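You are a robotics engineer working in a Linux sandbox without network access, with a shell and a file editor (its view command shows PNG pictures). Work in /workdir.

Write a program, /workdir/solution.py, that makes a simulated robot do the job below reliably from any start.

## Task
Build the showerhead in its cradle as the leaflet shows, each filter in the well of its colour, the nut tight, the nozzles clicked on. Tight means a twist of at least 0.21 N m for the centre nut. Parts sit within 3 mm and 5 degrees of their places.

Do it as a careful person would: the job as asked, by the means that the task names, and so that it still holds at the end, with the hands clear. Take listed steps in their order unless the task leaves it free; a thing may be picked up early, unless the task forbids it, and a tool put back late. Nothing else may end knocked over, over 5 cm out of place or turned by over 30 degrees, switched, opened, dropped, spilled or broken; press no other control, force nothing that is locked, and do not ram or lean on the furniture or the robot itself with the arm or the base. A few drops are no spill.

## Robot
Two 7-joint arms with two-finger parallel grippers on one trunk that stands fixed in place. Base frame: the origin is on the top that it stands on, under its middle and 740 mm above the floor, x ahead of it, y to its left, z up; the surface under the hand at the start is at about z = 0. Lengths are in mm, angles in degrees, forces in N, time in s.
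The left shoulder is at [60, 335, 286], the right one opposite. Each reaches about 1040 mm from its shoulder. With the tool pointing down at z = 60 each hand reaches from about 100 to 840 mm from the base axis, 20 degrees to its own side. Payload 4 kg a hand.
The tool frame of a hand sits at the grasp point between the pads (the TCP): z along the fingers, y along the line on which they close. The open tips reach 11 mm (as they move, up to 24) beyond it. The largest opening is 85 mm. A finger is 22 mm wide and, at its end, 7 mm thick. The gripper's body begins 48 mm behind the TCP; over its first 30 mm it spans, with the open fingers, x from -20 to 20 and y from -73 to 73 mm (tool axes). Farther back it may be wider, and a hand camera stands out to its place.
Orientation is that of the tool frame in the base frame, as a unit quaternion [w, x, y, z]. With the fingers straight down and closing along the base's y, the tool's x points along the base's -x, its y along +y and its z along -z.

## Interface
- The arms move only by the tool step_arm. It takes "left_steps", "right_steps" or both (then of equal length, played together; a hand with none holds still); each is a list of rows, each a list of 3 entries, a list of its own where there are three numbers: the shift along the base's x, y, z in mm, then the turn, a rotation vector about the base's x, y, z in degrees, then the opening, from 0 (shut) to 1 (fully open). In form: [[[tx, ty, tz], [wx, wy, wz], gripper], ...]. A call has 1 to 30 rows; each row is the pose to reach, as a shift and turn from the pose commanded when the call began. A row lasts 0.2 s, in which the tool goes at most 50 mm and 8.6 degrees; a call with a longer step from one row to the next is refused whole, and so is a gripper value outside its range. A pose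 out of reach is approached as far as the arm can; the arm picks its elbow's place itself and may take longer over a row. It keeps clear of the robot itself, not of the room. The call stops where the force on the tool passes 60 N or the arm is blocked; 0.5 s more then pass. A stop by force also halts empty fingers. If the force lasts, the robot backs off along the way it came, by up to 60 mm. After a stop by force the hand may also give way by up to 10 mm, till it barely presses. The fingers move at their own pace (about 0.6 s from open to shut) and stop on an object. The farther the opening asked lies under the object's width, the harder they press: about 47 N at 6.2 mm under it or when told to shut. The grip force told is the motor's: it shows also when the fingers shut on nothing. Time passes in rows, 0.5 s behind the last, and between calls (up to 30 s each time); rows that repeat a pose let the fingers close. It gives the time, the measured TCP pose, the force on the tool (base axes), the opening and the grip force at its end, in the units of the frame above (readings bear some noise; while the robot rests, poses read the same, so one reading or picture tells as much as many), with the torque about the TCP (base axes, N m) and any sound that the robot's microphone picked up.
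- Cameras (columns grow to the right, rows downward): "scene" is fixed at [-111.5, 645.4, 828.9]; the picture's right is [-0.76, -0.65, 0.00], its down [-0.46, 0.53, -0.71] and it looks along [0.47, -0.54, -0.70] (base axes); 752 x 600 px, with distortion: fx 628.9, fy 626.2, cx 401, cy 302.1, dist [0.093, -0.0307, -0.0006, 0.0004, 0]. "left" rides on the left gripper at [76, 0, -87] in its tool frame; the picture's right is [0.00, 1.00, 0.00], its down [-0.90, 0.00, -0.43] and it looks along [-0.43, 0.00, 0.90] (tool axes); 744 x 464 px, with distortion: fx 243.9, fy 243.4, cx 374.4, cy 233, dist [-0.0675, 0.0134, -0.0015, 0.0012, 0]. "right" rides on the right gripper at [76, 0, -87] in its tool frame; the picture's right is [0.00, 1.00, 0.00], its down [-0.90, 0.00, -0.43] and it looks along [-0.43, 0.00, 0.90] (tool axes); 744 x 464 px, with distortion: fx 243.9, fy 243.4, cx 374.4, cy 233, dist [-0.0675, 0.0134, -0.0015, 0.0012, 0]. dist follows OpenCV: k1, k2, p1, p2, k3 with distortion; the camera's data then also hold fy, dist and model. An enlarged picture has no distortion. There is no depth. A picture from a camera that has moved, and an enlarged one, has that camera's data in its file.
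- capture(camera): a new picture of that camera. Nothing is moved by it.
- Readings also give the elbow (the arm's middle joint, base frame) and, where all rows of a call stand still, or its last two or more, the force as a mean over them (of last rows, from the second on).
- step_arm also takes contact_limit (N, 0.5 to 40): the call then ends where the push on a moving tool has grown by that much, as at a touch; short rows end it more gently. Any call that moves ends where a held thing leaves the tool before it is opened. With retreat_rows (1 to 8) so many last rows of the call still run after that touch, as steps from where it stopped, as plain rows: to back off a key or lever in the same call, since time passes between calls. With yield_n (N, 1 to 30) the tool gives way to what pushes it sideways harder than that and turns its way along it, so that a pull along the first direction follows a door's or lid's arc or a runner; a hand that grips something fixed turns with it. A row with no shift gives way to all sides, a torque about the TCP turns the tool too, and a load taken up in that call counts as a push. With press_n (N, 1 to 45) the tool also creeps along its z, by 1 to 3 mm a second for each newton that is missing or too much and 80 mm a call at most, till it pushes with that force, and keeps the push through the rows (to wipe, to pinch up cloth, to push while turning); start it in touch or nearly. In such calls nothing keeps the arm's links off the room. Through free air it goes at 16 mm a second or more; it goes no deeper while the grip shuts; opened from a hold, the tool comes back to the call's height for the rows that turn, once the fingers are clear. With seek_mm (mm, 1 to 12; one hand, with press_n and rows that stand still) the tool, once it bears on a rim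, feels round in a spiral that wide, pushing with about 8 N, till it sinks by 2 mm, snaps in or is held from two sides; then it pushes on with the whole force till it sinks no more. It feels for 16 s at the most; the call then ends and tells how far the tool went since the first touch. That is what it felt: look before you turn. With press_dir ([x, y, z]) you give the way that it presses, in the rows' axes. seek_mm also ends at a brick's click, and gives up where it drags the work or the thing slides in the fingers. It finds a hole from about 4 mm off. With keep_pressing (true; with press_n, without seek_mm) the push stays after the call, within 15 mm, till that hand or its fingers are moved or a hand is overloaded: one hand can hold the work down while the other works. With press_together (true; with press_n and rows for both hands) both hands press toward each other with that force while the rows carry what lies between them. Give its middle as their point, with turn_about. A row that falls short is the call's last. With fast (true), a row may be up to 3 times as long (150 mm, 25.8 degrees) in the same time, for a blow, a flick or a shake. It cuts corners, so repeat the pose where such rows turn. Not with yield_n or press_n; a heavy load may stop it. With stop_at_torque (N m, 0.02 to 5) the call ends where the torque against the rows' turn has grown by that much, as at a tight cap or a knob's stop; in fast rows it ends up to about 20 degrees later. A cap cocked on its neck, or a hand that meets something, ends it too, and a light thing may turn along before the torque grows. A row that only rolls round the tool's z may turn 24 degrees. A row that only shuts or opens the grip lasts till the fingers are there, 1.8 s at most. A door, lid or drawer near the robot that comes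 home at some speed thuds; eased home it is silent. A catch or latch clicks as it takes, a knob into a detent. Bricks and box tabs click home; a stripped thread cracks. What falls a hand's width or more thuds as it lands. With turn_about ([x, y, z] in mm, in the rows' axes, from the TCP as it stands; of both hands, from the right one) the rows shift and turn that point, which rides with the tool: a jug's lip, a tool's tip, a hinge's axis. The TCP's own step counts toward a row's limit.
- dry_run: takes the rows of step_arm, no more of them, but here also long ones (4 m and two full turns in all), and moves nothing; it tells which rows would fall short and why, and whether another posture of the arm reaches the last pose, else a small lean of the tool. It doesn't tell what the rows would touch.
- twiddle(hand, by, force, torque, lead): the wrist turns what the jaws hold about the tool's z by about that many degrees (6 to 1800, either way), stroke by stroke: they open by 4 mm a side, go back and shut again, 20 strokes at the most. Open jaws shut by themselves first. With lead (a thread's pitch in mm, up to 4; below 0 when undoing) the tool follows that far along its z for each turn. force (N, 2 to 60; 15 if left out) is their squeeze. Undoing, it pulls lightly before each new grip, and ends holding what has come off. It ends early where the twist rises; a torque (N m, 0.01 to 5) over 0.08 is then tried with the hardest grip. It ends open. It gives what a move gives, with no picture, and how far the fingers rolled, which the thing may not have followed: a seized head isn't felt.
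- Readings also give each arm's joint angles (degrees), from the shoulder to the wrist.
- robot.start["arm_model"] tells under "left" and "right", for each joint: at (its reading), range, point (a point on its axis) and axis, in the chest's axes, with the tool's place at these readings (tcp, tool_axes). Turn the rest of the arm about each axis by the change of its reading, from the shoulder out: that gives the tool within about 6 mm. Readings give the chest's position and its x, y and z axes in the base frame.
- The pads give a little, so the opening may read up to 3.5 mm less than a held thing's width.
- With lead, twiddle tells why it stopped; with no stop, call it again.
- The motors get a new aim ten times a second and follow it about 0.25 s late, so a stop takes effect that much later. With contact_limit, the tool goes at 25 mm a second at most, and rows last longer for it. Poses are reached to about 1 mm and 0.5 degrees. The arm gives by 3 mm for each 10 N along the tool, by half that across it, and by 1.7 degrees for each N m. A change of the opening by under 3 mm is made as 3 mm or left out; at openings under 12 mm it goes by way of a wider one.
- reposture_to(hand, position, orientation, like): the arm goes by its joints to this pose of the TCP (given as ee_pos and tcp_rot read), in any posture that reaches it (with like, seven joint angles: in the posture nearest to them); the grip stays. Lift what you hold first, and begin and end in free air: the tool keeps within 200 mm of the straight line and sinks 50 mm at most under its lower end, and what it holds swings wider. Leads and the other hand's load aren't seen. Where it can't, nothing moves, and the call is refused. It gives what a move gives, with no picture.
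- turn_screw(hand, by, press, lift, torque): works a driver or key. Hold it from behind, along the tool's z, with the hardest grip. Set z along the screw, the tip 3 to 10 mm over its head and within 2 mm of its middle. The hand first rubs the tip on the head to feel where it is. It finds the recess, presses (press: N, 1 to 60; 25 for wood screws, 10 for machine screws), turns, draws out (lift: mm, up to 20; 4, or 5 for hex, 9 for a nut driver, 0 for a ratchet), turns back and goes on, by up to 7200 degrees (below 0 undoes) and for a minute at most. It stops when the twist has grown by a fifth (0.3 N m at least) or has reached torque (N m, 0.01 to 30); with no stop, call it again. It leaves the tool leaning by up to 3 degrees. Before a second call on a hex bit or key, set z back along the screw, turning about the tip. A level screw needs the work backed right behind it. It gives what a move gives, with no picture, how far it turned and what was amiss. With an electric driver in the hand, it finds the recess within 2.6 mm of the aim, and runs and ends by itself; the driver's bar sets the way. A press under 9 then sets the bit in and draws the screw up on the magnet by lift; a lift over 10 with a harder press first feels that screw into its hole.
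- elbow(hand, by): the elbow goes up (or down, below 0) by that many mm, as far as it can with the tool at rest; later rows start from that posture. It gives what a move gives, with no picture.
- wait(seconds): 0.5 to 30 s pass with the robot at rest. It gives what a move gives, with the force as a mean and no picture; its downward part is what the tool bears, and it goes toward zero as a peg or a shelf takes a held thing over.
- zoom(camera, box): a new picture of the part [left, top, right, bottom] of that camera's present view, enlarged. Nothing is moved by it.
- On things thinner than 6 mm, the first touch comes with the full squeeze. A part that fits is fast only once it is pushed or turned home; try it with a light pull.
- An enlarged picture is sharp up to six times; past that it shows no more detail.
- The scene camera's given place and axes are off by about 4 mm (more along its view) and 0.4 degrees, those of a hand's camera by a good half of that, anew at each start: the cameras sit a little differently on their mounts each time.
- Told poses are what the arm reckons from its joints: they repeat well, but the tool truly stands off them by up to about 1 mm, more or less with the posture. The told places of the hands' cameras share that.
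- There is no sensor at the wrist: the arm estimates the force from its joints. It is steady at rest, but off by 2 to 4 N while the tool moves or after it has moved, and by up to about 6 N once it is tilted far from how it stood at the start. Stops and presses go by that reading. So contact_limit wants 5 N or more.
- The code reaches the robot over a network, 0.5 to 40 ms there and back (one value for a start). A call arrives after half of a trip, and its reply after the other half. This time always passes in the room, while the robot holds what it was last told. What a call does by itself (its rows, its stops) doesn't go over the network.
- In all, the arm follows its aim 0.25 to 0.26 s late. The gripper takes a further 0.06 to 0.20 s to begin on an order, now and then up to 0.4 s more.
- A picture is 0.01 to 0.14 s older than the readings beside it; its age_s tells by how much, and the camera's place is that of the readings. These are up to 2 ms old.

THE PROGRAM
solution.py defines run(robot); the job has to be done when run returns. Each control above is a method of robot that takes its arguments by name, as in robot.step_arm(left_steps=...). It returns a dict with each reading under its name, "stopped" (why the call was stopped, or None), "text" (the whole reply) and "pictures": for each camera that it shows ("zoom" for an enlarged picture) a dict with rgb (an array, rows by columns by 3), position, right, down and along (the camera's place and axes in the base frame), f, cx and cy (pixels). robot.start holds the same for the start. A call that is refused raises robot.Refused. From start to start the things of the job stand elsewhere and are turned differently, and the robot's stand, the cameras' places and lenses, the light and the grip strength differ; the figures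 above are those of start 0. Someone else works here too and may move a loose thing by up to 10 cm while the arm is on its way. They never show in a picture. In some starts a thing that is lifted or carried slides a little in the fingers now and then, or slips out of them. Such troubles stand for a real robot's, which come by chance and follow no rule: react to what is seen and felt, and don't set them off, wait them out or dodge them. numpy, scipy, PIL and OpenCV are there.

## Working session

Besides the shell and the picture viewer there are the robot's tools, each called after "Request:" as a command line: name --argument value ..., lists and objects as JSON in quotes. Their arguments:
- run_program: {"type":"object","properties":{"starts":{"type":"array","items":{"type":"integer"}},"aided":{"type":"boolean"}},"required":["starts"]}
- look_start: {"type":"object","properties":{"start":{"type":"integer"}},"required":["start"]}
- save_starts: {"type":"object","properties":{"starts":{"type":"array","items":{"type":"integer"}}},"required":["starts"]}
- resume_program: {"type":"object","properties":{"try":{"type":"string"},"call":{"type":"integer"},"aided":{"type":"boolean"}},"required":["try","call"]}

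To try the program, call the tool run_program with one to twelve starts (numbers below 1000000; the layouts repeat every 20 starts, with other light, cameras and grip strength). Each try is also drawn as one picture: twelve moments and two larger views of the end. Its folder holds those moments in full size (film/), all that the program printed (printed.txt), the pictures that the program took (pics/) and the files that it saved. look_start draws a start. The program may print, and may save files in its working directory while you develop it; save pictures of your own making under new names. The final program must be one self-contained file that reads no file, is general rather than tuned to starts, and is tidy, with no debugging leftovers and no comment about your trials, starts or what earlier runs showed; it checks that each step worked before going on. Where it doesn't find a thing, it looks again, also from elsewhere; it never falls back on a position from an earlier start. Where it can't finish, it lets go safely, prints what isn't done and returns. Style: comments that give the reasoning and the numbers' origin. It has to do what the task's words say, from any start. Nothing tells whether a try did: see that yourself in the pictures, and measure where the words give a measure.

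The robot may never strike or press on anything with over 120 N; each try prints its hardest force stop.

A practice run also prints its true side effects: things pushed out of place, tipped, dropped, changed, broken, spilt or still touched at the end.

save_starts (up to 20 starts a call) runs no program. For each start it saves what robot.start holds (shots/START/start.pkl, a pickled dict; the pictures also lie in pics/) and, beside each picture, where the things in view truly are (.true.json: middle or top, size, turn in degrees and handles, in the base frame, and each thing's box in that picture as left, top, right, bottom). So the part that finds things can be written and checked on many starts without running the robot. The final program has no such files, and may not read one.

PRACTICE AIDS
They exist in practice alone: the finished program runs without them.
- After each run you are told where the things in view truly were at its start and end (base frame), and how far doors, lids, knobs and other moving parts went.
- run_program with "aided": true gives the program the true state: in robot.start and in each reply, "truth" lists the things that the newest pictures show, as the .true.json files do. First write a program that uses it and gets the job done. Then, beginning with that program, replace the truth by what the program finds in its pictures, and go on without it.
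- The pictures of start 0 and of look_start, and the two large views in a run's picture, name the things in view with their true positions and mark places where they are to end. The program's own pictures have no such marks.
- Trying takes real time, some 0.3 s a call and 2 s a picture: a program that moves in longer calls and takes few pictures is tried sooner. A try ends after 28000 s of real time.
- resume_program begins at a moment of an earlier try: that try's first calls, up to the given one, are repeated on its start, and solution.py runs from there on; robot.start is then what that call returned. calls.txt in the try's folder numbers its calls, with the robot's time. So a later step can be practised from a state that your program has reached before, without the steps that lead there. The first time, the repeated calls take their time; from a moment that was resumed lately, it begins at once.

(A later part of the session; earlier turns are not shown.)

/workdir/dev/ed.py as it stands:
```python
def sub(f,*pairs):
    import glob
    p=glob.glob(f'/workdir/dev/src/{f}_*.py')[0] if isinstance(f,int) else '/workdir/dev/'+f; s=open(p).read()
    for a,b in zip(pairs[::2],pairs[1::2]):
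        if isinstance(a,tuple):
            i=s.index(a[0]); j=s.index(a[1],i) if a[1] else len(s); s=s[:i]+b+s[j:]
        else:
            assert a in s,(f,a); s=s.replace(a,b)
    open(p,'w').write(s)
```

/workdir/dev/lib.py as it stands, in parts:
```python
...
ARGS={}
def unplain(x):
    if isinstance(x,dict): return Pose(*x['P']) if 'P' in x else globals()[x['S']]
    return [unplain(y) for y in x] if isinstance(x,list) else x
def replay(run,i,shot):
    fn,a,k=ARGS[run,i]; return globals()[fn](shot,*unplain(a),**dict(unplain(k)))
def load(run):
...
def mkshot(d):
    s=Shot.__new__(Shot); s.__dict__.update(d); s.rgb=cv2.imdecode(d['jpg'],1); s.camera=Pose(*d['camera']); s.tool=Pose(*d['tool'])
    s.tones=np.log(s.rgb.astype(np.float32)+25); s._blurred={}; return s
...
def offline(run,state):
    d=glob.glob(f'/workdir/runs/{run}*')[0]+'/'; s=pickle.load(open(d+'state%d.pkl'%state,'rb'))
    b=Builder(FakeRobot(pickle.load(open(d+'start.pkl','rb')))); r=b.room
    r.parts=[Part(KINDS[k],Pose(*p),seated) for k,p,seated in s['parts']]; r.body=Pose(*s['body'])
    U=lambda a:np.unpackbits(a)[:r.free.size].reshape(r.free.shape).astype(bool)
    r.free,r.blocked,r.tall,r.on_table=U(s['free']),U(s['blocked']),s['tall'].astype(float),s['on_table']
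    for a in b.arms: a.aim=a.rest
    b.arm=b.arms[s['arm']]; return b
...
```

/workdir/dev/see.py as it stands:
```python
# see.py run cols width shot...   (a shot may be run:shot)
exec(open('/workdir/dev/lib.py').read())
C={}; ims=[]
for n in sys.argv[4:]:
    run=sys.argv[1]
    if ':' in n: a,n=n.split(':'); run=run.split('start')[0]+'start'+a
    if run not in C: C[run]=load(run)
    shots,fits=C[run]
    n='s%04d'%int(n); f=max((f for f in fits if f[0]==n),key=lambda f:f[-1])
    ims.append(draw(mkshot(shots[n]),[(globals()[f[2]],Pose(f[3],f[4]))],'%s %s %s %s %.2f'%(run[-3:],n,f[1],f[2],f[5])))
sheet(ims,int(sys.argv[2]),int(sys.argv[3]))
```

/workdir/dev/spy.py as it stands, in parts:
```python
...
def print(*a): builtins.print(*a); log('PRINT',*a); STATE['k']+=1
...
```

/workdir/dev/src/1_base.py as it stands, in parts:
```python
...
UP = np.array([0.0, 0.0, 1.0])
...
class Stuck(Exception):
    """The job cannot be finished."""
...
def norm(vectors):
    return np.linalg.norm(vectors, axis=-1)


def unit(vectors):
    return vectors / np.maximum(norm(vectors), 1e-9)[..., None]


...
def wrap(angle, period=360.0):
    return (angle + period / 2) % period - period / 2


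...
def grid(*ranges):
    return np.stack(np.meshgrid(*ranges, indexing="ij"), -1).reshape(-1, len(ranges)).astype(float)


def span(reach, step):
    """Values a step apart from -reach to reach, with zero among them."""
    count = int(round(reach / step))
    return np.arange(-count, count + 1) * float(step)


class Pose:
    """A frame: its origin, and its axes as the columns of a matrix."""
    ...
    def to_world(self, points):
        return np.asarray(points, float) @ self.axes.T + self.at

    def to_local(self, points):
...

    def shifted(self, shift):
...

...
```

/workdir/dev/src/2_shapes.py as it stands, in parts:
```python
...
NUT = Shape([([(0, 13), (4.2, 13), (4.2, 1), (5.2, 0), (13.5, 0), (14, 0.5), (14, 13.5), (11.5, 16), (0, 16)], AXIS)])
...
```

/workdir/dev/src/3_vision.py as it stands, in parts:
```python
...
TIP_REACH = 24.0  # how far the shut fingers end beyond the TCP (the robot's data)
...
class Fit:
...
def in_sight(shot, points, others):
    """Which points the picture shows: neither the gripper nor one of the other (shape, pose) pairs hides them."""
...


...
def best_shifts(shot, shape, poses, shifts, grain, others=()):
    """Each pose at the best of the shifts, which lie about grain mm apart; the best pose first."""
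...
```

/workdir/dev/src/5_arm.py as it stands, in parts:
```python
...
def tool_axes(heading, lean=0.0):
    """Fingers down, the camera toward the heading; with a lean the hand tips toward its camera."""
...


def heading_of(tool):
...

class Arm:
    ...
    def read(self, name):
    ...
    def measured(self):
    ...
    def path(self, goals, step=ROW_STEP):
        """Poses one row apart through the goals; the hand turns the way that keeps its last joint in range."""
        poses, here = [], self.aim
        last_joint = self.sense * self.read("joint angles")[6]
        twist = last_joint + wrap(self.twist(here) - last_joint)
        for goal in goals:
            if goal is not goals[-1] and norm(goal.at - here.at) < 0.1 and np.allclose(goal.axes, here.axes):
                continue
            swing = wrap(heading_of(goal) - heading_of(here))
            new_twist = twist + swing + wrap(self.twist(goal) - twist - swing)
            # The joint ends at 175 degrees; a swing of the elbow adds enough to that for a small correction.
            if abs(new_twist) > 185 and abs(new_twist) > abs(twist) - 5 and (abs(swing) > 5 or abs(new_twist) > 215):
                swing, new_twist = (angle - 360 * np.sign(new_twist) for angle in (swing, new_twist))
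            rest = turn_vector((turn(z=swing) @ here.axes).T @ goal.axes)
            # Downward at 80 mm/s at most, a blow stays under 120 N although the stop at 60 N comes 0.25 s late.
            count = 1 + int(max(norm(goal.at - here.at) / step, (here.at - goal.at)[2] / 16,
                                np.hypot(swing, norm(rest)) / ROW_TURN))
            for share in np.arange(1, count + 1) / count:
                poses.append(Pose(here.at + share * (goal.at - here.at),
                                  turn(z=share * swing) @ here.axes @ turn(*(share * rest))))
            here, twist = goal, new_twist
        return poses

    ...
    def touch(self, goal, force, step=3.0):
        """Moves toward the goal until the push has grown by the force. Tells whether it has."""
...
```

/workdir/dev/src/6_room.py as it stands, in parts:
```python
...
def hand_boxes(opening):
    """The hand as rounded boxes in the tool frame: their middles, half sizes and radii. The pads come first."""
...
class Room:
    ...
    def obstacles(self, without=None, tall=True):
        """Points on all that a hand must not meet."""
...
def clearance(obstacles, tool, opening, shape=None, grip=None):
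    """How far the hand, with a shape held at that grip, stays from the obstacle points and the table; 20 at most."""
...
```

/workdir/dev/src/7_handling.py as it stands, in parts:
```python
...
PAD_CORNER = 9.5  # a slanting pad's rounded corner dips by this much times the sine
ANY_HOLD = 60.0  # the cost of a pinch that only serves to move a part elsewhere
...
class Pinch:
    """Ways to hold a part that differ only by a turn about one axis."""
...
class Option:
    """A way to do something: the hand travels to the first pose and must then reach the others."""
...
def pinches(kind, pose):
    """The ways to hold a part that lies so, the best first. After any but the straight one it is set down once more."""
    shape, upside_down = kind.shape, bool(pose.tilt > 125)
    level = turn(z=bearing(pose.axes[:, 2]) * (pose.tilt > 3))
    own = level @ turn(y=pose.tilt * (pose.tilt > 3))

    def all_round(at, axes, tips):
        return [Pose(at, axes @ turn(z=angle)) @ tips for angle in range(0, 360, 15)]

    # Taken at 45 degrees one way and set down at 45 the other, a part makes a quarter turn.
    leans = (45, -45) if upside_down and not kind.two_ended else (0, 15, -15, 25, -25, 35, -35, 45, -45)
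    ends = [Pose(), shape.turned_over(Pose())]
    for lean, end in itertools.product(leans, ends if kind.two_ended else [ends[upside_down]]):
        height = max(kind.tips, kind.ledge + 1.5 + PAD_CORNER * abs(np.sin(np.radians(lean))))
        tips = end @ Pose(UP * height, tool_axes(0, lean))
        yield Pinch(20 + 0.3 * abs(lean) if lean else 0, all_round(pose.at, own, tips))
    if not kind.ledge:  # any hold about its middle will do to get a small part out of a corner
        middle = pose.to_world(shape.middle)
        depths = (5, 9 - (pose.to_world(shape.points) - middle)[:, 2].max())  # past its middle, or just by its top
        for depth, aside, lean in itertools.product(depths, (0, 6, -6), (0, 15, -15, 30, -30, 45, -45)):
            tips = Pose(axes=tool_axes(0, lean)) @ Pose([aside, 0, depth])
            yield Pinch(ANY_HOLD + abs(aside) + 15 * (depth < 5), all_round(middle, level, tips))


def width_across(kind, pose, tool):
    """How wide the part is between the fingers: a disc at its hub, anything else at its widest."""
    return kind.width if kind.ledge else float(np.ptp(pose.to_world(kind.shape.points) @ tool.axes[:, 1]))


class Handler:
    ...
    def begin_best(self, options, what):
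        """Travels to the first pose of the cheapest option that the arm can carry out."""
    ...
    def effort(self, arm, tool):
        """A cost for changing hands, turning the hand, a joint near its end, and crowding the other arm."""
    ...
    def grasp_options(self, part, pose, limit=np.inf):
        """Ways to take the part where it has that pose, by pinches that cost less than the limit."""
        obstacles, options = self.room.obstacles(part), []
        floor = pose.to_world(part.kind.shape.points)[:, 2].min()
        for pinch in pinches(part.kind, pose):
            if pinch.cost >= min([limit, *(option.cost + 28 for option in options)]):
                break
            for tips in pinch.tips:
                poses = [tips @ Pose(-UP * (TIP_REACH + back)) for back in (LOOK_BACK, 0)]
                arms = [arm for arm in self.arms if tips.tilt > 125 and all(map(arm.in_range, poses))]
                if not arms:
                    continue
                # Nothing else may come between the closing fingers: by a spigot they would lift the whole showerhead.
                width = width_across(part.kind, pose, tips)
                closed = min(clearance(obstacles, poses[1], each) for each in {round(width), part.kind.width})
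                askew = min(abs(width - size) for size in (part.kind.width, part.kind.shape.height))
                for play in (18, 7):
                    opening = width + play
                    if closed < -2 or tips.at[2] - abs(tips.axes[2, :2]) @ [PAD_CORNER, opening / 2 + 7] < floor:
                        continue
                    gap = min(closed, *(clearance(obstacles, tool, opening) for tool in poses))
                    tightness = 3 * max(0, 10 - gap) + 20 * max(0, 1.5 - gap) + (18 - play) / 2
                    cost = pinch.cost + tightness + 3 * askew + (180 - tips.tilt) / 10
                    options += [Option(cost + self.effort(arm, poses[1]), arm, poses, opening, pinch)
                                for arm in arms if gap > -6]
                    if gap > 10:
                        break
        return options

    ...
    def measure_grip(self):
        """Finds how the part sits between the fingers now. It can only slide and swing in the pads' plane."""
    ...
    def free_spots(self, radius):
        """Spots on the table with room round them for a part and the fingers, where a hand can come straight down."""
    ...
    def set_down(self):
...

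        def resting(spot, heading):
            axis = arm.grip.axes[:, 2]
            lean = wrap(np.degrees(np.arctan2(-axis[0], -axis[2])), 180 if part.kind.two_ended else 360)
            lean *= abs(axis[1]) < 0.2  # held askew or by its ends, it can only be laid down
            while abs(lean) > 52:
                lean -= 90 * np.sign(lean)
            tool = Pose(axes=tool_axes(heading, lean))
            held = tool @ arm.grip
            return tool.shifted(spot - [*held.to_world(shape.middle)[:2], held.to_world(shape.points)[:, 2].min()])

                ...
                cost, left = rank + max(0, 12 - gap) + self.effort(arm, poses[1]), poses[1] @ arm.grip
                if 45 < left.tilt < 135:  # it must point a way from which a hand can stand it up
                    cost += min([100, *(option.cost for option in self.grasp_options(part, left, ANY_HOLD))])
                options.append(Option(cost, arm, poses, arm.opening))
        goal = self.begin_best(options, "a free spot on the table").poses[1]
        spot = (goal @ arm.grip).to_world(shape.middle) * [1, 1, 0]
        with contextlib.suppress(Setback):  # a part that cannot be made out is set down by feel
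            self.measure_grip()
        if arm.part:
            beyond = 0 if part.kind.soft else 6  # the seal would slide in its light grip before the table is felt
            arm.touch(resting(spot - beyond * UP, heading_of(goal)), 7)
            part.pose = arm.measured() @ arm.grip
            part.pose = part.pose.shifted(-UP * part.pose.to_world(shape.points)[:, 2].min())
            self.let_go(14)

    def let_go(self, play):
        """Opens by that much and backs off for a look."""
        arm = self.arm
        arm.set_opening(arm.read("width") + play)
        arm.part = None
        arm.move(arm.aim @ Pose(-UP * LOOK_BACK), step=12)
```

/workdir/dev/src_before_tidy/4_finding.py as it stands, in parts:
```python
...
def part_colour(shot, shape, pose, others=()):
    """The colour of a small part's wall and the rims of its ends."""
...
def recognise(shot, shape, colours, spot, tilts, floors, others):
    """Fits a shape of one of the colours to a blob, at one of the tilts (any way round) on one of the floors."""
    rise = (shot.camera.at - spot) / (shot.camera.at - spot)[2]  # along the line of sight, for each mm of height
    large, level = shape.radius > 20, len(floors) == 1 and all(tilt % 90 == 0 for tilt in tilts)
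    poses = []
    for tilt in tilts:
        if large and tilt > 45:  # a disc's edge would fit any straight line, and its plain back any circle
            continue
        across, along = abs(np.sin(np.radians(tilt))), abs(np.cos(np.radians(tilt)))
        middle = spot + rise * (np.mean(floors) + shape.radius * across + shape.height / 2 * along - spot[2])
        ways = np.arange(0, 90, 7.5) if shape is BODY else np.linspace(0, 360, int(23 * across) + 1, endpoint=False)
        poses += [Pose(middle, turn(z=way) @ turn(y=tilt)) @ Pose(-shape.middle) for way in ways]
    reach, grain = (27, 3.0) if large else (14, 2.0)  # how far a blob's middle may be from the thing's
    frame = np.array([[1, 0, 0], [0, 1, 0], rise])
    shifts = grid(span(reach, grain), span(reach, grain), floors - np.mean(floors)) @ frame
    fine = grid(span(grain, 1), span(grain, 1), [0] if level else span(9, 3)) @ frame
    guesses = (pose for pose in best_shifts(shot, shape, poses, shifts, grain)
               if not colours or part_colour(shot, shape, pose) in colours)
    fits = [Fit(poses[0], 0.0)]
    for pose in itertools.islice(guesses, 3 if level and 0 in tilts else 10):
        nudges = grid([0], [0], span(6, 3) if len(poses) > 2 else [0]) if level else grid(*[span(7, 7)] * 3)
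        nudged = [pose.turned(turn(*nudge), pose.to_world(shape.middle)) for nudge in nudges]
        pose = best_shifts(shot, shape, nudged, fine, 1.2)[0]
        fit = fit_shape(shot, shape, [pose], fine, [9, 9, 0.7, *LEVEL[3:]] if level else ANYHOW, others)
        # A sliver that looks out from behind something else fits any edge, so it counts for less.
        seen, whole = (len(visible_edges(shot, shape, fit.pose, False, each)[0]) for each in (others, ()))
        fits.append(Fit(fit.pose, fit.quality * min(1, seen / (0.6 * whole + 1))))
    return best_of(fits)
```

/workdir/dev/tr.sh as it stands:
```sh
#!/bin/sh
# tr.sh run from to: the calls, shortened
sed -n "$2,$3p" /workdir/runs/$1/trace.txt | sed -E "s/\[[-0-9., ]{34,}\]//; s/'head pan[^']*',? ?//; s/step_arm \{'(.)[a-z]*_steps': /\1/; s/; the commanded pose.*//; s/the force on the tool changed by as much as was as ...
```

```bash
cd /workdir/dev && cat lib.py | head -60; awk '$1>=262&&$1<=277' ../runs/031_start325/log.txt | cut -c1-150 | grep -v NOZZLE; ./tr.sh 031_start283 206 210; python3 see.py 031_start325 3 500 267 276 281 283:202 283:205 283:239
```

```text
import glob,pickle,json,time,sys
exec(''.join(open(f).read() for f in sorted(glob.glob('/workdir/dev/src/[1-9]*.py'))))
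def survey(n):
    f=glob.glob(f'/workdir/runs/012_start{n}/survey.pkl')[0]
    return [Shot(p,Pose(*c),Pose(*t)) for p,c,t in pickle.load(open(f,'rb'))]
def truth(n):
    T={}
    for f in glob.glob(f'/workdir/shots/{n%20}/pics/*.true.json'):
        d=json.load(open(f))
        for t in (d if isinstance(d,list) else d['things']): T[t['name'],round(t['centre'][0]),round(t['centre'][1])]=t
    return list(T.values())
STARTS=[24,45,66,87,109,132,155,178]
ARGS={}
def unplain(x):
    if isinstance(x,dict): return Pose(*x['P']) if 'P' in x else globals()[x['S']]
    return [unplain(y) for y in x] if isinstance(x,list) else x
def replay(run,i,shot):
    fn,a,k=ARGS[run,i]; return globals()[fn](shot,*unplain(a),**dict(unplain(k)))
def load(run):
    shots,fits={},[]
    f=open(glob.glob(f'/workdir/runs/{run}*/shots.pkl')[0],'rb')
    while True:
        try: e=pickle.load(f)
        except Exception: break
        if e[0]=='shot': shots[e[1]['name']]=e[1]
        elif e[0]=='args': ARGS[run,len(fits)-1]=e[2:]
        else: fits.append(e[1:])
    return shots,fits
def mkshot(d):
    s=Shot.__new__(Shot); s.__dict__.update(d); s.rgb=cv2.imdecode(d['jpg'],1); s.camera=Pose(*d['camera']); s.tool=Pose(*d['tool'])
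    s.tones=np.log(s.rgb.astype(np.float32)+25); s._blurred={}; return s
def draw(s,items,label=''):
    im=s.rgb.copy()
    for shape,pose in items:
        pts,_=visible_edges(s,shape,pose,True)
        for u in s.project(pose.to_world(pts)): cv2.circle(im,tuple(int(v) for v in u*16),20,(255,0,0),-1,cv2.LINE_AA,4)
    cv2.putText(im,label,(4,22),0,.75,(255,255,0),2,cv2.LINE_AA); return im
def sheet(ims,cols,w,out='/tmp/m.png'):
    ims=[cv2.resize(i,(w,int(w*.624)),interpolation=cv2.INTER_AREA) for i in ims]
    while len(ims)%cols: ims.append(ims[0]*0)
    cv2.imwrite(out,np.vstack([np.hstack(ims[i:i+cols]) for i in range(0,len(ims),cols)])[...,::-1])
class FakeRobot:
    Refused=ValueError
    def __init__(s,start): s.start=start
    def dry_run(s,**k): return {'text':'ok'}
def offline(run,state):
    d=glob.glob(f'/workdir/runs/{run}*')[0]+'/'; s=pickle.load(open(d+'state%d.pkl'%state,'rb'))
    b=Builder(FakeRobot(pickle.load(open(d+'start.pkl','rb')))); r=b.room
    r.parts=[Part(KINDS[k],Pose(*p),seated) for k,p,seated in s['parts']]; r.body=Pose(*s['body'])
    U=lambda a:np.unpackbits(a)[:r.free.size].reshape(r.free.shape).astype(bool)
    r.free,r.blocked,r.tall,r.on_table=U(s['free']),U(s['blocked']),s['tall'].astype(float),s['on_table']
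    for a in b.arms: a.aim=a.rest
    b.arm=b.arms[s['arm']]; return b
np.set_printoptions(suppress=True)
def captures(run):
    out=[]
    for f in sorted(glob.glob(f'/workdir/runs/{run}/pics/*_[lr]*.json')):
        d=json.load(open(f)); d['rgb']=cv2.imread(f[:-4]+'png')[...,::-1]
        tool=told_camera(d)@Pose([76,0,-87],CAMERA_AXES).inverse(); s=Shot(d,Pose(),tool); s.name=f.split('/')[-1][:-5]; out.append(s)
    return out
263 338s   setback in begin_best injected drop
263 338s   setback in insert injected drop
263 338s PRINT centre nut: injected drop; trying again
263 338s recover
263 338s search 
265 340s   chose a place to look from left cost 1.0 pinch 0 tilt 0 head 270 open 85 [271. 140. 190.] failed 0 (0.0s)
265 340s look_over left
267 340s  fit s0267 identify NUT [270.7 104.3  36. ] tilt 0.0 yaw 0.0 q 0.00  (8.8s)
267 340s look_over left 
269 340s   colour teal r-g -0.38 b-g -0.09 g 80 look_closely
270 340s   colour teal r-g -0.46 b-g -0.10 g 99 look_closely
271 340s   colour teal r-g -0.57 b-g -0.02 g 125 look_closely
272 340s   colour teal r-g -0.60 b-g -0.03 g 125 look_closely
273 340s  fit s0273 identify NUT [269.8 105.   36. ] tilt 0.0 yaw 0.0 q 0.00  (8.7s)
274 340s  fit s0274 identify NUT [216.  115.8  51.5] tilt 106.0 yaw -167.8 q 0.43  (10.4s)
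275 340s  fit s0275 identify NUT [287.9  48.9  82.1] tilt 94.6 yaw -146.1 q 0.49  (10.1s)
276 340s  fit s0276 identify NUT [272.8 148.9  74.2] tilt 112.7 yaw 89.1 q 0.56  (10.7s)
277 340s  fit s0277 identify NUT [282.6 121.2  75.6] tilt 60.0 yaw -68.0 q 0.41  (10.2s)
206 r(2, [-0.1, 0.1, -16.8], 0, 49.5)} -> 351.7 [360.7, 2.8, 92.5] [0.4, -1.1, -0.6] 49.9 0.1 
207 r(6, [0.0, 0.1, -28.0], 0, 49.5), 'contact_limit': 10} -> 353.4 [360.8, 2.9, 64.4] [0.9, 0.2, 0.0] 49.9 0.1 
208 r(2, 0, 0, 0.0)} -> 354.9 [361.5, 6.7, 73.2] [-1.6, 0.5, 12.3] 0.0 38.2 
209 r(2, 0, 0, 49.5)} -> 357.1 [361.5, 6.7, 73.0] [1.1, -0.3, -1.2] 49.3 0.1 
210 r(3, [-0.1, -0.2, 30.0], 0, 49.5)} -> 358.3 [360.5, 3.6, 95.3] [0.5, 0.9, -1.5] 49.3 0.0 
```

View /tmp/m.png

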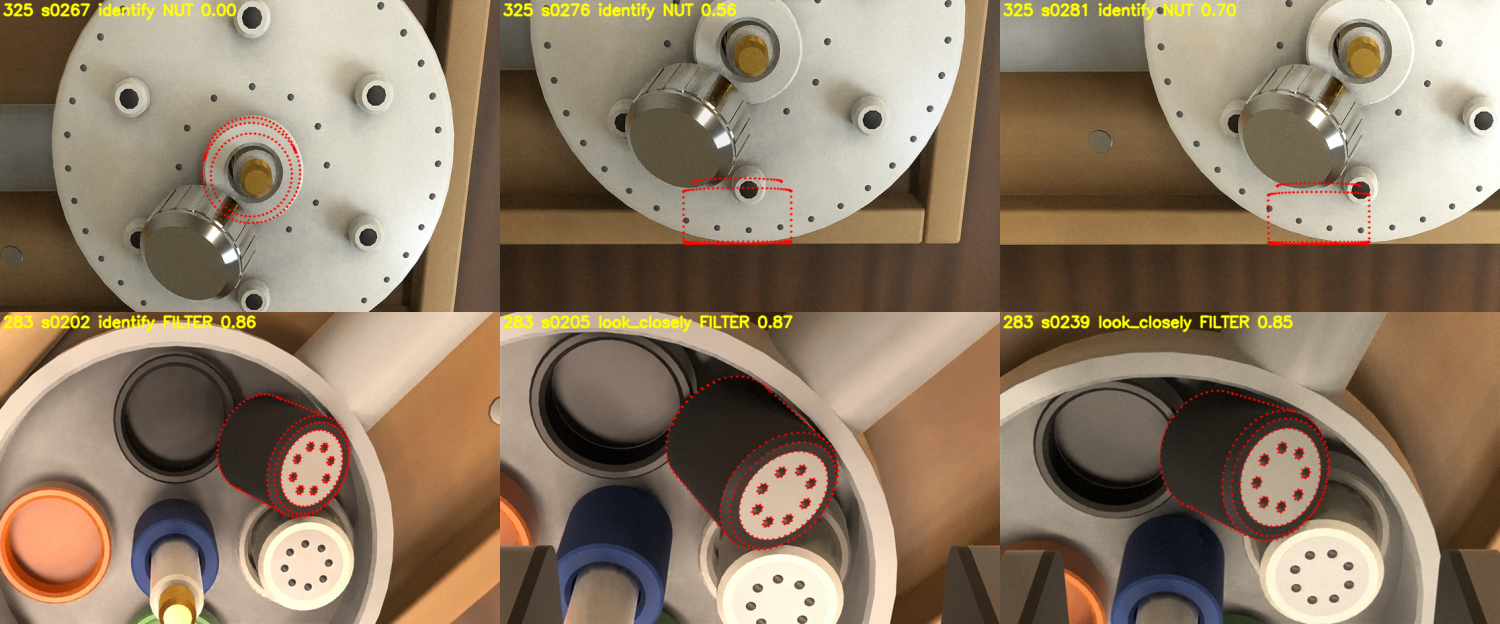

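```bash
cd /workdir/dev && cat > /tmp/e.py <<'EOF'
exec(open('/workdir/dev/ed.py').read())
sub(5,
('''        last_joint = self.sense''','''        for goal in goals:'''),
'''        joints = self.read("joint angles")
        last_joint, turned_over = self.sense * joints[6], 180 * (abs(joints[4]) > 135)
        twist = last_joint + wrap(self.twist(here) + turned_over - last_joint)
''',
'''wrap(self.twist(goal) - twist - swing)''','''wrap(self.twist(goal) + turned_over - twist - swing)''',
'''            if abs(new_twist) > 185 and abs(new_twist) > abs(twist) - 5 and (abs(swing) > 5 or abs(new_twist) > 215):
''','''            small = abs(swing) < 5 and (abs(new_twist) < 215 or norm((goal.at - here.at)[:2]) < 50)
            if abs(new_twist) > max(185, abs(twist) - 5) and not small:
''')
sub(7,
('''    for lean, end in itertools.product(leans''','''def width_across'''),
'''    ends = ends if kind.two_ended else [ends[upside_down]]
    for lean, end in itertools.product(leans, ends):
        height = max(kind.tips, kind.ledge + 1.5 + PAD_CORNER * abs(np.sin(np.radians(lean))))
        tips = end @ Pose(UP * height, tool_axes(0, lean))
        yield Pinch(20 + 0.3 * abs(lean) if lean else 0, all_round(pose.at, own, tips))
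    if kind.ledge:
        return
    # To get a small part out of a corner, a hold by its upper end will do, or any about its middle.
    leans, middle = (0, 15, -15, 30, -30, 45, -45), pose.to_world(shape.middle)
    for aside, lean in itertools.product((0, 6, -6), leans):
        tips = Pose(axes=tool_axes(0, lean)) @ Pose([aside, 0, 5])
        yield Pinch(ANY_HOLD + abs(aside), all_round(middle, level, tips))
        for end in ends:
            yield Pinch(ANY_HOLD + abs(aside), all_round(pose.at, own, end @ Pose(UP * (shape.height - 1)) @ tips))


''',
('''        def resting(spot, heading):''','''    def let_go'''),
'''        def resting(spot, heading, lean):
            """The tool's pose in which the part, or else a finger tip, just meets the table."""
            tool = Pose(axes=tool_axes(heading, lean))
            held = tool @ arm.grip
            lowest = min(held.to_world(shape.points)[:, 2].min(), tool.to_world(UP * TIP_REACH)[2])
            return tool.shifted(spot - [*held.to_world(shape.middle)[:2], lowest])

        def leans():
            """The leans that leave the part on an end or on its side, the nearest to upright first; then none."""
            axis = arm.grip.axes[:, 2]
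            upright = wrap(np.degrees(np.arctan2(-axis[0], -axis[2])), 180 if part.kind.two_ended else 360)
            quarters = [upright - 90 * np.sign(upright) * count for count in range(3)]
            return [lean for lean in quarters if abs(lean) < 52 and abs(axis[1]) < 0.2] + [0.0]

        options, spots = [], self.free_spots(shape.radius)
        for lean in leans():
            for (rank, spot), heading in itertools.product(enumerate(spots), range(0, 360, 20)):
                poses = [resting(spot + UP * height, heading, lean) for height in (12, 0)]
                gap = clearance(obstacles, poses[1], part.kind.width + 14, shape, arm.grip)
                if gap > 3 and all(map(arm.in_range, poses)):
                    cost, left = rank + max(0, 12 - gap) + self.effort(arm, poses[1]), poses[1] @ arm.grip
                    if 45 < left.tilt < 135:  # it must point a way from which a hand can stand it up
                        cost += min([100, *(option.cost for option in self.grasp_options(part, left, ANY_HOLD))])
                    options.append(Option(cost, arm, poses, arm.opening))
            if options:
                break
        goal = self.begin_best(options, "a free spot on the table").poses[1]
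        spot = (goal @ arm.grip).to_world(shape.middle) * [1, 1, 0]
        with contextlib.suppress(Setback):  # a part that cannot be made out is set down by feel
            self.measure_grip()
        if arm.part:
            lean += np.clip(min((each - lean for each in leans()[:-1]), key=abs, default=0), -12, 12)
            beyond = 0 if part.kind.soft else 6  # the seal would slide in its light grip before the table is felt
            self.lower_and_let_go(resting(spot - beyond * UP, heading_of(goal), lean))

    def lower_and_let_go(self, goal):
        """Lets go of the held part at the goal, or sooner where it meets something."""
        arm, part = self.arm, self.arm.part
        arm.touch(goal, 7)
        part.pose = arm.measured() @ arm.grip
        part.pose = part.pose.shifted(-UP * part.pose.to_world(part.kind.shape.points)[:, 2].min())
        self.let_go(14)

''')
sub(8,
'''        if arm.part:
            raise Stuck(f"the {arm.part.kind.name} cannot be set down")
''','''        if arm.part:  # the hand gets nowhere with it, so it goes straight down onto whatever is there
            self.lost_at = arm.aim.at
            with contextlib.suppress(Setback):
                self.lower_and_let_go(Pose([*arm.aim.at[:2], TIP_REACH / 2], arm.aim.axes))
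        if arm.part:
            raise Stuck(f"the {arm.part.kind.name} cannot be set down")
''')
EOF
python3 /tmp/e.py; ls ../runs/031_start283/state* ../runs/031_start325/state* ../runs/031_start321/state* | xargs -n1 basename | tr '\n' ' '
cat > /tmp/t.py <<'EOF'
exec(open('/workdir/dev/lib.py').read())
import re,os
run='031_start283'; st=max(int(re.findall(r'state(\d+)',f)[0]) for f in glob.glob(f'/workdir/runs/{run}/state*'))
b=offline(run,st); shots,fits=load(run)
part=[p for p in b.room.parts if p.kind.name=='carbon filter'][0]
for n in ('s0205','s0239'):
    f=[f for f in fits if f[0]==n][0]; part.pose=Pose(f[3],f[4]); t=time.time()
    o=sorted(b.grasp_options(part,part.pose),key=lambda o:o.cost); obs=b.room.obstacles(part); print(len(o),time.time()-t)
    for x in o[:12:2]: print(round(x.cost,1),x.pinch.cost,x.arm.side,round(x.opening),'tilt',round(180-x.poses[1].tilt),'head',round(heading_of(x.poses[1])),'tips',x.poses[1].to_world(UP*24).round(0),'gap',round(clearance(obs,x.poses[1],x.opening),1),round(clearance(obs,x.poses[1],24),1))
EOF
python3 /tmp/t.py
```

```text
state138.pkl state170.pkl state38.pkl state43.pkl state114.pkl state181.pkl state197.pkl state217.pkl state237.pkl state291.pkl state322.pkl state34.pkl state38.pkl state77.pkl state98.pkl state127.pkl state143.pkl state161.pkl state178.pkl state215.pkl state234.pkl state252.pkl state49.pkl state53.pkl 0 13.007301568984985
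0 13.709345817565918
```

```bash
cd /workdir/dev && cat > /tmp/t.py <<'EOF'
exec(open('/workdir/dev/lib.py').read())
import re,os
run='031_start283'; st=max(int(re.findall(r'state(\d+)',f)[0]) for f in glob.glob(f'/workdir/runs/{run}/state*'))
b=offline(run,st); shots,fits=load(run)
part=[p for p in b.room.parts if p.kind.name=='carbon filter'][0]
f=[f for f in fits if f[0]=='s0205'][0]; part.pose=Pose(f[3],f[4]); obs=b.room.obstacles(part)
print(part.middle,part.pose.axes[:,2],b.room.body.at)
def why(tool,opening):
    m,h,r=hand_boxes(opening); o=obs[norm(obs-tool.at)<200]; l=tool.to_local(o); be=abs(l[:,None]-m)-h
    g=norm(be.clip(0))+be.max(-1).clip(None,0)-r; i,j=np.unravel_index(g.argmin(),g.shape); return round(g[i,j],1),int(j),o[i].round(0).tolist()
R=[]
for p in pinches(part.kind,part.pose):
    for t in p.tips:
        if t.tilt<125: continue
        tool=t@Pose(-UP*24); w=width_across(part.kind,part.pose,t)
        R.append((min(clearance(obs,tool,24),clearance(obs,tool,w+7)),p.cost,t,w))
R.sort(key=lambda r:-r[0])
for g,c,t,w in R[:14]:
    tool=t@Pose(-UP*24); print(round(g,1),c,round(w),t.at.round(0),'tilt',round(180-t.tilt),'head',round(heading_of(t)),why(tool,24),why(tool,w+7))
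EOF
python3 /tmp/t.py
```

```text
[356.71289065  -1.00818812  33.82366571] [ 0.26541865 -0.42910875  0.86337629] [320.12600034   0.78380784   0.        ]
-2.7 66.0 24 [357.  -0.  38.] tilt 8 head -71 (np.float64(-2.7), 0, [344.0, -11.0, 43.0]) (np.float64(-2.7), 0, [342.0, -11.0, 43.0])
-2.7 66.0 24 [357.  -0.  38.] tilt 8 head 109 (np.float64(-2.7), 1, [344.0, -11.0, 43.0]) (np.float64(-2.7), 1, [342.0, -11.0, 43.0])
-2.7 66.0 24 [357.   1.  40.] tilt 16 head -71 (np.float64(-2.7), 0, [344.0, -11.0, 43.0]) (np.float64(-2.6), 0, [342.0, -11.0, 43.0])
-2.7 66.0 24 [357.   1.  40.] tilt 16 head 109 (np.float64(-2.7), 1, [344.0, -11.0, 43.0]) (np.float64(-2.6), 1, [342.0, -11.0, 43.0])
-2.7 60.0 29 [357.   1.  29.] tilt 30 head -88 (np.float64(-2.7), 1, [371.0, 3.0, 38.0]) (np.float64(-2.6), 0, [336.0, -13.0, 42.0])
-2.7 60.0 29 [357.   1.  29.] tilt 30 head 92 (np.float64(-2.7), 0, [371.0, 3.0, 38.0]) (np.float64(-2.6), 1, [336.0, -13.0, 42.0])
-2.7 66.0 29 [356.   7.  35.] tilt 45 head -88 (np.float64(-2.7), 1, [371.0, 3.0, 38.0]) (np.float64(-1.6), 1, [380.0, -8.0, 38.0])
-2.7 60.0 29 [357.  -5.  30.] tilt 45 head 92 (np.float64(-2.7), 0, [371.0, 3.0, 38.0]) (np.float64(-1.6), 0, [380.0, -8.0, 38.0])
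-2.7 60.0 29 [357.  -5.  30.] tilt 45 head -88 (np.float64(-2.7), 1, [371.0, 3.0, 38.0]) (np.float64(-1.6), 1, [380.0, -8.0, 38.0])
-2.7 66.0 29 [356.   7.  35.] tilt 45 head 92 (np.float64(-2.7), 0, [371.0, 3.0, 38.0]) (np.float64(-1.6), 0, [380.0, -8.0, 38.0])
-2.7 60.0 29 [357.  -4.  29.] tilt 30 head 92 (np.float64(-2.7), 0, [371.0, 3.0, 38.0]) (np.float64(-1.9), 5, [320.0, 5.0, 82.0])
-2.7 60.0 29 [357.  -4.  29.] tilt 30 head -88 (np.float64(-2.7), 1, [371.0, 3.0, 38.0]) (np.float64(-1.9), 4, [320.0, 5.0, 82.0])
-2.8 66.0 24 [357.   1.  42.] tilt 30 head 109 (np.float64(-2.7), 1, [344.0, -11.0, 43.0]) (np.float64(-2.8), 1, [342.0, -11.0, 43.0])
-2.8 66.0 24 [357.   1.  42.] tilt 30 head -71 (np.float64(-2.7), 0, [344.0, -11.0, 43.0]) (np.float64(-2.8), 0, [342.0, -11.0, 43.0])
```

```bash
cd /workdir/dev && cat > /tmp/e.py <<'EOF'
exec(open('/workdir/dev/ed.py').read())
sub(7,
'''    for aside, lean in itertools.product((0, 6, -6), leans):
        tips = Pose(axes=tool_axes(0, lean)) @ Pose([aside, 0, 5])
        yield Pinch(ANY_HOLD + abs(aside), all_round(middle, level, tips))
        for end in ends:
            yield Pinch(ANY_HOLD + abs(aside), all_round(pose.at, own, end @ Pose(UP * (shape.height - 1)) @ tips))
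''','''    for aside, lean in itertools.product((0, 6, -6, 10, -10), leans):  # the pads reach 11 mm to each side
        cost, tips = ANY_HOLD + aside ** 2 / 5, Pose(axes=tool_axes(0, lean)) @ Pose([aside, 0, 5])
        yield Pinch(cost, all_round(middle, level, tips))
        for end in ends:
            yield Pinch(cost, all_round(pose.at, own, end @ Pose(UP * (shape.height - 1)) @ tips))
''',
'''        floor = pose.to_world(part.kind.shape.points)[:, 2].min()
        for pinch''','''        beside = obstacles[norm(obstacles - pose.at) < 120]
        floor = pose.to_world(part.kind.shape.points)[:, 2].min()
        for pinch''',
'''closed = min(clearance(obstacles, poses[1], each)''','''closed = min(clearance(beside, poses[1], each)''')
EOF
python3 /tmp/e.py; sed -i 's/R\[:14\]/R[:12:2]/' /tmp/t.py; cat >> /tmp/t.py <<'EOF'
for n in ('s0205','s0239'):
    f=[f for f in fits if f[0]==n][0]; part.pose=Pose(f[3],f[4]); t=time.time()
    o=sorted(b.grasp_options(part,part.pose),key=lambda o:o.cost); obs=b.room.obstacles(part); print(len(o),time.time()-t)
    for x in o[:8:2]: print(round(x.cost,1),x.pinch.cost,x.arm.side,round(x.opening),'tilt',round(180-x.poses[1].tilt),'head',round(heading_of(x.poses[1])),'tips',x.poses[1].to_world(UP*24).round(0),'gap',round(clearance(obs,x.poses[1],x.opening),1),round(clearance(obs,x.poses[1],24),1))
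EOF
python3 /tmp/t.py | sed 's/np.float64//g'
```

```text
[356.71289065  -1.00818812  33.82366571] [ 0.26541865 -0.42910875  0.86337629] [320.12600034   0.78380784   0.        ]
-0.4 80.0 24 [357.   4.  47.] tilt 45 head 109 ((-0.4), 0, [375.0, 3.0, 38.0]) ((-0.4), 0, [375.0, 3.0, 38.0])
-0.7 80.0 24 [356.   5.  44.] tilt 30 head 109 ((-0.7), 0, [375.0, 3.0, 38.0]) ((-0.7), 1, [340.0, -11.0, 42.0])
-1.5 80.0 24 [356.   5.  41.] tilt 16 head -71 ((-1.5), 1, [375.0, 1.0, 38.0]) ((-1.5), 1, [375.0, 1.0, 38.0])
-2.2 80.0 24 [359.   5.  46.] tilt 44 head -85 ((-2.2), 1, [375.0, -1.0, 38.0]) ((-1.2), 1, [380.0, -3.0, 38.0])
-2.4 80.0 24 [358.   5.  41.] tilt 19 head 95 ((-2.4), 0, [375.0, -1.0, 38.0]) ((-1.7), 0, [375.0, 5.0, 38.0])
-2.4 80.0 24 [359.   5.  43.] tilt 30 head 95 ((-2.4), 0, [375.0, -1.0, 38.0]) ((-1.4), 0, [375.0, 1.0, 38.0])
32 16.920955896377563
162.7 80.0 left 31 tilt 45 head -71 tips [357.   4.  47.] gap -0.4 -0.4
164.1 80.0 right 31 tilt 45 head 109 tips [357.   4.  47.] gap -0.4 -0.4
164.4 80.0 left 31 tilt 30 head -71 tips [356.   5.  44.] gap -0.7 -0.7
165.2 80.0 right 42 tilt 45 head -71 tips [357.   4.  47.] gap -0.7 -0.4
32 15.96016812324524
170.5 80.0 right 31 tilt 51 head -60 tips [355.   4.  48.] gap -0.7 -0.7
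185.6 80.0 left 31 tilt 36 head -60 tips [355.   5.  45.] gap -1.1 -1.5
189.5 80.0 right 31 tilt 36 head -60 tips [355.   5.  45.] gap -1.1 -1.5
189.9 80.0 right 42 tilt 51 head 120 tips [355.   4.  48.] gap -1.7 -0.7
```

```bash
cd /workdir/dev && cat > /tmp/e.py <<'EOF'
exec(open('/workdir/dev/ed.py').read())
sub(3,
('''    reach, grain = (27, 3.0)''','''    fits = [Fit(poses[0], 0.0)]'''),
'''    if not (level or colours):  # seen square from the side, rings are straight lines, and the cradle has many
        poses = [pose for pose in poses if abs(pose.axes[:, 2] @ unit(rise)) > 0.25]
    reach, grain = (27, 3.0) if large else (14, 2.0)  # how far a blob's middle may be from the thing's
    frame = np.array([[1, 0, 0], [0, 1, 0], rise])
    shifts = grid(span(reach, grain), span(reach, grain), floors - np.mean(floors)) @ frame
    if not (level or large):  # a hub or well would pass for a part that is sunk into it
        shown = in_sight(shot, poses[0].to_world(shape.middle) + shifts, others)
        shifts = shifts[shown] if shown.any() else shifts
    fine = grid(span(grain, 1), span(grain, 1), [0] if level else span(9, 3)) @ frame
    guesses = (pose for pose in best_shifts(shot, shape, poses, shifts, grain)
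               if not colours or part_colour(shot, shape, pose) in colours)
''')
EOF
cp src/3_vision.py /tmp/3_old.py; python3 /tmp/e.py
cat > /tmp/t2.py <<'EOF'
exec(open('/workdir/dev/lib.py').read())
from multiprocessing import Pool
run='031_start325'; shots,fits=load(run)
def job(i):
    f=fits[i]; a=unplain(ARGS[run,i][1]); t=time.process_time(); g=replay(run,i,mkshot(shots[f[0]]))
    return '%s spot %s old %s q%.2f -> %s tilt %.0f q%.2f %.0fs'%(f[0],np.round(a[2]),Pose(f[3],f[4]).to_world(NUT.middle).round(),f[5],g.pose.to_world(NUT.middle).round(),g.pose.tilt,g.quality,time.process_time()-t)
I=[i for i,f in enumerate(fits) if f[1]=='identify' and f[2]=='NUT' and (267<=int(f[0][1:])<=286 or int(f[0][1:]) in(393,446,461,563,588,715))]
with Pool(4) as p: print('\n'.join(p.map(job,I)))
EOF
nproc; OMP_NUM_THREADS=1 python3 /tmp/t2.py
```

```text
2
s0267 spot [271. 100.  70.] old [271. 104.  44.] q0.00 -> [271. 104.  44.] tilt 0 q0.00 11s
s0273 spot [270. 100.  72.] old [270. 105.  44.] q0.00 -> [270. 105.  44.] tilt 0 q0.00 11s
s0274 spot [242. 100.  72.] old [223. 114.  49.] q0.43 -> [229. 114.  60.] tilt 99 q0.41 12s
s0275 spot [271.  72.  72.] old [288.  57.  81.] q0.49 -> [288.  57.  82.] tilt 95 q0.48 11s
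s0276 spot [270. 128.  72.] old [273. 141.  71.] q0.56 -> [277. 141.  72.] tilt 113 q0.59 11s
s0277 spot [298. 100.  72.] old [286. 115.  80.] q0.41 -> [311. 120.  56.] tilt 101 q0.42 11s
s0278 spot [243.  72.  72.] old [219.  58.  20.] q0.63 -> [219.  58.  20.] tilt 104 q0.65 12s
s0279 spot [242. 128.  72.] old [245. 155.  39.] q0.68 -> [245. 157.  33.] tilt 113 q0.67 11s
s0280 spot [298.  72.  72.] old [313.  58.  92.] q0.50 -> [313.  58.  91.] tilt 94 q0.49 12s
s0281 spot [298. 128.  72.] old [281. 147.  59.] q0.70 -> [282. 146.  61.] tilt 113 q0.59 11s
s0282 spot [464. 104.  12.] old [380.  89. 111.] q0.64 -> [380.  89. 111.] tilt 101 q0.64 13s
s0283 spot [381. 104.  12.] old [358.  89. 112.] q0.68 -> [357.  89. 112.] tilt 101 q0.67 12s
s0284 spot [409. 104.  12.] old [364.  91. 104.] q0.68 -> [364.  91. 104.] tilt 101 q0.68 12s
s0285 spot [214. 164.  12.] old [227. 163.  19.] q0.64 -> [228. 162.  21.] tilt 113 q0.66 12s
s0286 spot [206.  44.  12.] old [212.  60.  35.] q0.74 -> [213.  59.  36.] tilt 106 q0.74 12s
s0393 spot [205. 144.  12.] old [192. 135.  -9.] q0.73 -> [194. 135.  -7.] tilt 73 q0.72 10s
s0446 spot [471.  41.  12.] old [468.  46.  32.] q0.71 -> [471.  50.  36.] tilt 123 q0.81 10s
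s0461 spot [493. 140.  12.] old [482. 155.   8.] q0.33 -> [482. 155.   8.] tilt 0 q0.32 0s
s0461 spot [493. 140.  12.] old [480. 153.  13.] q0.38 -> [480. 153.  13.] tilt 90 q0.38 1s
s0461 spot [493. 140.  12.] old [497. 150.  41.] q0.70 -> [497. 149.  40.] tilt 107 q0.70 10s
s0563 spot [203. 145.  12.] old [197. 137.  -2.] q0.80 -> [194. 136.  -5.] tilt 75 q0.79 11s
s0588 spot [492. 137.  12.] old [492. 147.   8.] q0.27 -> [492. 145.   8.] tilt 0 q0.23 0s
s0588 spot [492. 137.  12.] old [483. 149.  14.] q0.32 -> [492. 142.  14.] tilt 90 q0.35 1s
s0588 spot [492. 137.  12.] old [508. 100.  67.] q0.71 -> [508. 100.  67.] tilt 111 q0.72 10s
s0715 spot [493. 145.  12.] old [481. 156.   8.] q0.38 -> [481. 156.   8.] tilt 0 q0.39 0s
s0715 spot [493. 145.  12.] old [484. 159.  14.] q0.37 -> [486. 160.  13.] tilt 90 q0.37 1s
s0715 spot [493. 145.  12.] old [515. 152.  79.] q0.74 -> [515. 152.  79.] tilt 113 q0.74 12sTraceback (most recent call last):
  File "/tmp/e.py", line 2, in <module>
    sub(3,
    ~~~^^^
    ('''    reach, grain = (27, 3.0)''','''    fits = [Fit(poses[0], 0.0)]'''),
    ^^^^^^^^^^^^^^^^^^^^^^^^^^^^^^^^^^^^^^^^^^^^^^^^^^^^^^^^^^^^^^^^^^^^^^^^^^^
    ...<10 lines>...
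                   if not colours or part_colour(shot, shape, pose) in colours)
                   ^^^^^^^^^^^^^^^^^^^^^^^^^^^^^^^^^^^^^^^^^^^^^^^^^^^^^^^^^^^^
    ''')
    ^^^^
  File "<string>", line 6, in sub
ValueError: substring not found
```

```bash
cd /workdir/dev && sed -i 's/^sub(3,/sub(4,/' /tmp/e.py && cp src/4_finding.py /tmp/4_old.py && python3 /tmp/e.py && OMP_NUM_THREADS=1 python3 /tmp/t2.py | grep -v " [01]s$"
```

```text
s0267 spot [271. 100.  70.] old [271. 104.  44.] q0.00 -> [275.  98.  82.] tilt 154 q0.48 7s
s0273 spot [270. 100.  72.] old [270. 105.  44.] q0.00 -> [286. 119.  69.] tilt 64 q0.51 6s
s0274 spot [242. 100.  72.] old [223. 114.  49.] q0.43 -> [236.  84. 102.] tilt 101 q0.33 7s
s0275 spot [271.  72.  72.] old [288.  57.  81.] q0.49 -> [266.  55.  52.] tilt 84 q0.31 6s
s0276 spot [270. 128.  72.] old [273. 141.  71.] q0.56 -> [285. 119.  75.] tilt 29 q0.84 7s
s0277 spot [298. 100.  72.] old [286. 115.  80.] q0.41 -> [285. 119.  68.] tilt 58 q0.57 5s
s0278 spot [243.  72.  72.] old [219.  58.  20.] q0.63 -> [220.  59.  17.] tilt 65 q0.47 7s
s0279 spot [242. 128.  72.] old [245. 155.  39.] q0.68 -> [227. 153.  26.] tilt 74 q0.44 7s
s0280 spot [298.  72.  72.] old [313.  58.  92.] q0.50 -> [299.  70.  68.] tilt 78 q0.29 7s
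s0281 spot [298. 128.  72.] old [281. 147.  59.] q0.70 -> [285. 119.  75.] tilt 29 q0.81 7s
s0282 spot [464. 104.  12.] old [380.  89. 111.] q0.64 -> [465. 105.   4.] tilt 91 q0.48 11s
s0283 spot [381. 104.  12.] old [358.  89. 112.] q0.68 -> [376. 103.  15.] tilt 39 q0.22 10s
s0284 spot [409. 104.  12.] old [364.  91. 104.] q0.68 -> [356.  91. 112.] tilt 77 q0.27 11s
s0285 spot [214. 164.  12.] old [227. 163.  19.] q0.64 -> [222. 163.   4.] tilt 82 q0.41 11s
s0286 spot [206.  44.  12.] old [212.  60.  35.] q0.74 -> [213.  60.  36.] tilt 78 q0.49 11s
s0393 spot [205. 144.  12.] old [192. 135.  -9.] q0.73 -> [209. 147.   6.] tilt 66 q0.43 8s
s0446 spot [471.  41.  12.] old [468.  46.  32.] q0.71 -> [458.  41.  -0.] tilt 50 q0.43 6s
s0461 spot [493. 140.  12.] old [497. 150.  41.] q0.70 -> [487. 158.  25.] tilt 32 q0.40 9s
s0563 spot [203. 145.  12.] old [197. 137.  -2.] q0.80 -> [194. 144.  -6.] tilt 66 q0.44 8s
s0588 spot [492. 137.  12.] old [508. 100.  67.] q0.71 -> [509. 114.  70.] tilt 111 q0.63 9s
s0715 spot [493. 145.  12.] old [515. 152.  79.] q0.74 -> [514. 162.  78.] tilt 113 q0.71 9s
```

```bash
cd /workdir/dev && cat > /tmp/e.py <<'EOF'
exec(open('/workdir/dev/ed.py').read())
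sub(4,
'''    if not (level or colours):  # seen square from the side, rings are straight lines, and the cradle has many
        poses = [pose for pose in poses if abs(pose.axes[:, 2] @ unit(rise)) > 0.25]
''','''    if not (level or colours):  # seen square from the side, rings are straight lines, and the cradle has many
        poses = [pose for pose in poses if abs(pose.axes[:, 2] @ unit(rise)) > 0.3]
''')
EOF
python3 /tmp/e.py
cat > /tmp/t3.py <<'EOF'
exec(open('/workdir/dev/lib.py').read())
from multiprocessing import Pool
import os
def job(run):
    shots,fits=load(run); out=[]
    I=[i for i,f in enumerate(fits) if f[1]=='identify' and f[5]>0.74 and len(ARGS[run,i][1][3])>3 and f[2] in('NUT','FILTER','NOZZLE','SEAL')]
    # keep those that a close look confirmed right after
    I=[i for i in I if any(g[1]=='look_closely' and g[2]==fits[i][2] and g[5]>0.72 and norm(g[3]-fits[i][3])<30 for g in fits[i+1:i+6])][:2]
    for i in I:
        f=fits[i]; g=replay(run,i,mkshot(shots[f[0]])); S=globals()[f[2]]
        out.append('%s %s %s old %s q%.2f -> %s tilt %.0f q%.2f'%(run,f[0],f[2],Pose(f[3],f[4]).to_world(S.middle).round(),f[5],g.pose.to_world(S.middle).round(),g.pose.tilt,g.quality))
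    return out
runs=[os.path.basename(d) for b in('030','031') for d in sorted(glob.glob(f'/workdir/runs/{b}_*'))]
with Pool(2) as p:
    for o in p.imap(job,runs):
        for l in o: print(l,flush=True)
EOF
OMP_NUM_THREADS=1 timeout 550 python3 /tmp/t3.py
```

```text
030_start260 s0136 FILTER old [340. -23.  34.] q0.91 -> [340. -23.  34.] tilt 124 q0.91
030_start260 s0280 FILTER old [298. -23.  30.] q0.93 -> [297. -23.  30.] tilt 0 q0.93
030_start272 s0128 FILTER old [295. -79.  35.] q0.83 -> [295. -79.  35.] tilt 130 q0.84
030_start275 s0334 NOZZLE old [402. 190.  70.] q0.91 -> [402. 190.  70.] tilt 0 q0.91
030_start275 s0337 NOZZLE old [382. 177.  72.] q0.85 -> [382. 177.  72.] tilt 88 q0.85
030_start283 s0064 SEAL old [299.  21.  33.] q0.89 -> [299.  21.  33.] tilt 121 q0.89
030_start283 s0230 FILTER old [356.   0.  34.] q0.89 -> [356.   0.  34.] tilt 150 q0.90
030_start291 s0072 SEAL old [343. -26.  34.] q0.89 -> [343. -26.  34.] tilt 62 q0.90
030_start291 s0213 FILTER old [340. -72.  29.] q0.88 -> [340. -72.  29.] tilt 7 q0.88
030_start294 s0198 FILTER old [300.  78.  34.] q0.93 -> [300.  78.  34.] tilt 27 q0.93
030_start306 s0068 SEAL old [297. -48.  38.] q0.85 -> [297. -48.  38.] tilt 90 q0.85
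030_start306 s0245 FILTER old [269. -15.  35.] q0.89 -> [269. -15.  35.] tilt 67 q0.89
030_start309 s0386 NOZZLE old [276.  20.  75.] q0.89 -> [276.  20.  75.] tilt 41 q0.89
030_start313 s0099 FILTER old [284.  52.  34.] q0.90 -> [284.  52.  34.] tilt 147 q0.90
030_start313 s0193 FILTER old [301.  68.  33.] q0.89 -> [301.  68.  33.] tilt 122 q0.89
031_start283 s0202 FILTER old [357.  -1.  34.] q0.86 -> [357.  -1.  34.] tilt 150 q0.86
031_start283 s0234 FILTER old [355.  -1.  34.] q0.85 -> [355.  -1.  34.] tilt 144 q0.85
031_start291 s0067 SEAL old [319. -32.  34.] q0.87 -> [319. -32.  34.] tilt 129 q0.87
031_start291 s0109 SEAL old [320. -32.  34.] q0.90 -> [320. -32.  34.] tilt 128 q0.90
031_start294 s0069 SEAL old [227. 178.  16.] q0.93 -> [227. 178.  16.] tilt 58 q0.94
031_start294 s0222 FILTER old [344.  76.  30.] q0.87 -> [344.  76.  30.] tilt 179 q0.86
031_start320 s0200 FILTER old [297. -24.  31.] q0.88 -> [297. -23.  30.] tilt 179 q0.89
031_start327 s0121 FILTER old [321. 102.  35.] q0.84 -> [321. 102.  35.] tilt 35 q0.84
031_start328 s0159 FILTER old [374.  62.  23.] q0.91 -> [374.  62.  23.] tilt 172 q0.91
031_start335 s0128 FILTER old [470. 308.  12.] q0.98 -> [463. 309.  14.] tilt 33 q0.44
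031_start335 s0282 FILTER old [368. 231.  30.] q0.87 -> [368. 230.  31.] tilt 179 q0.90
```

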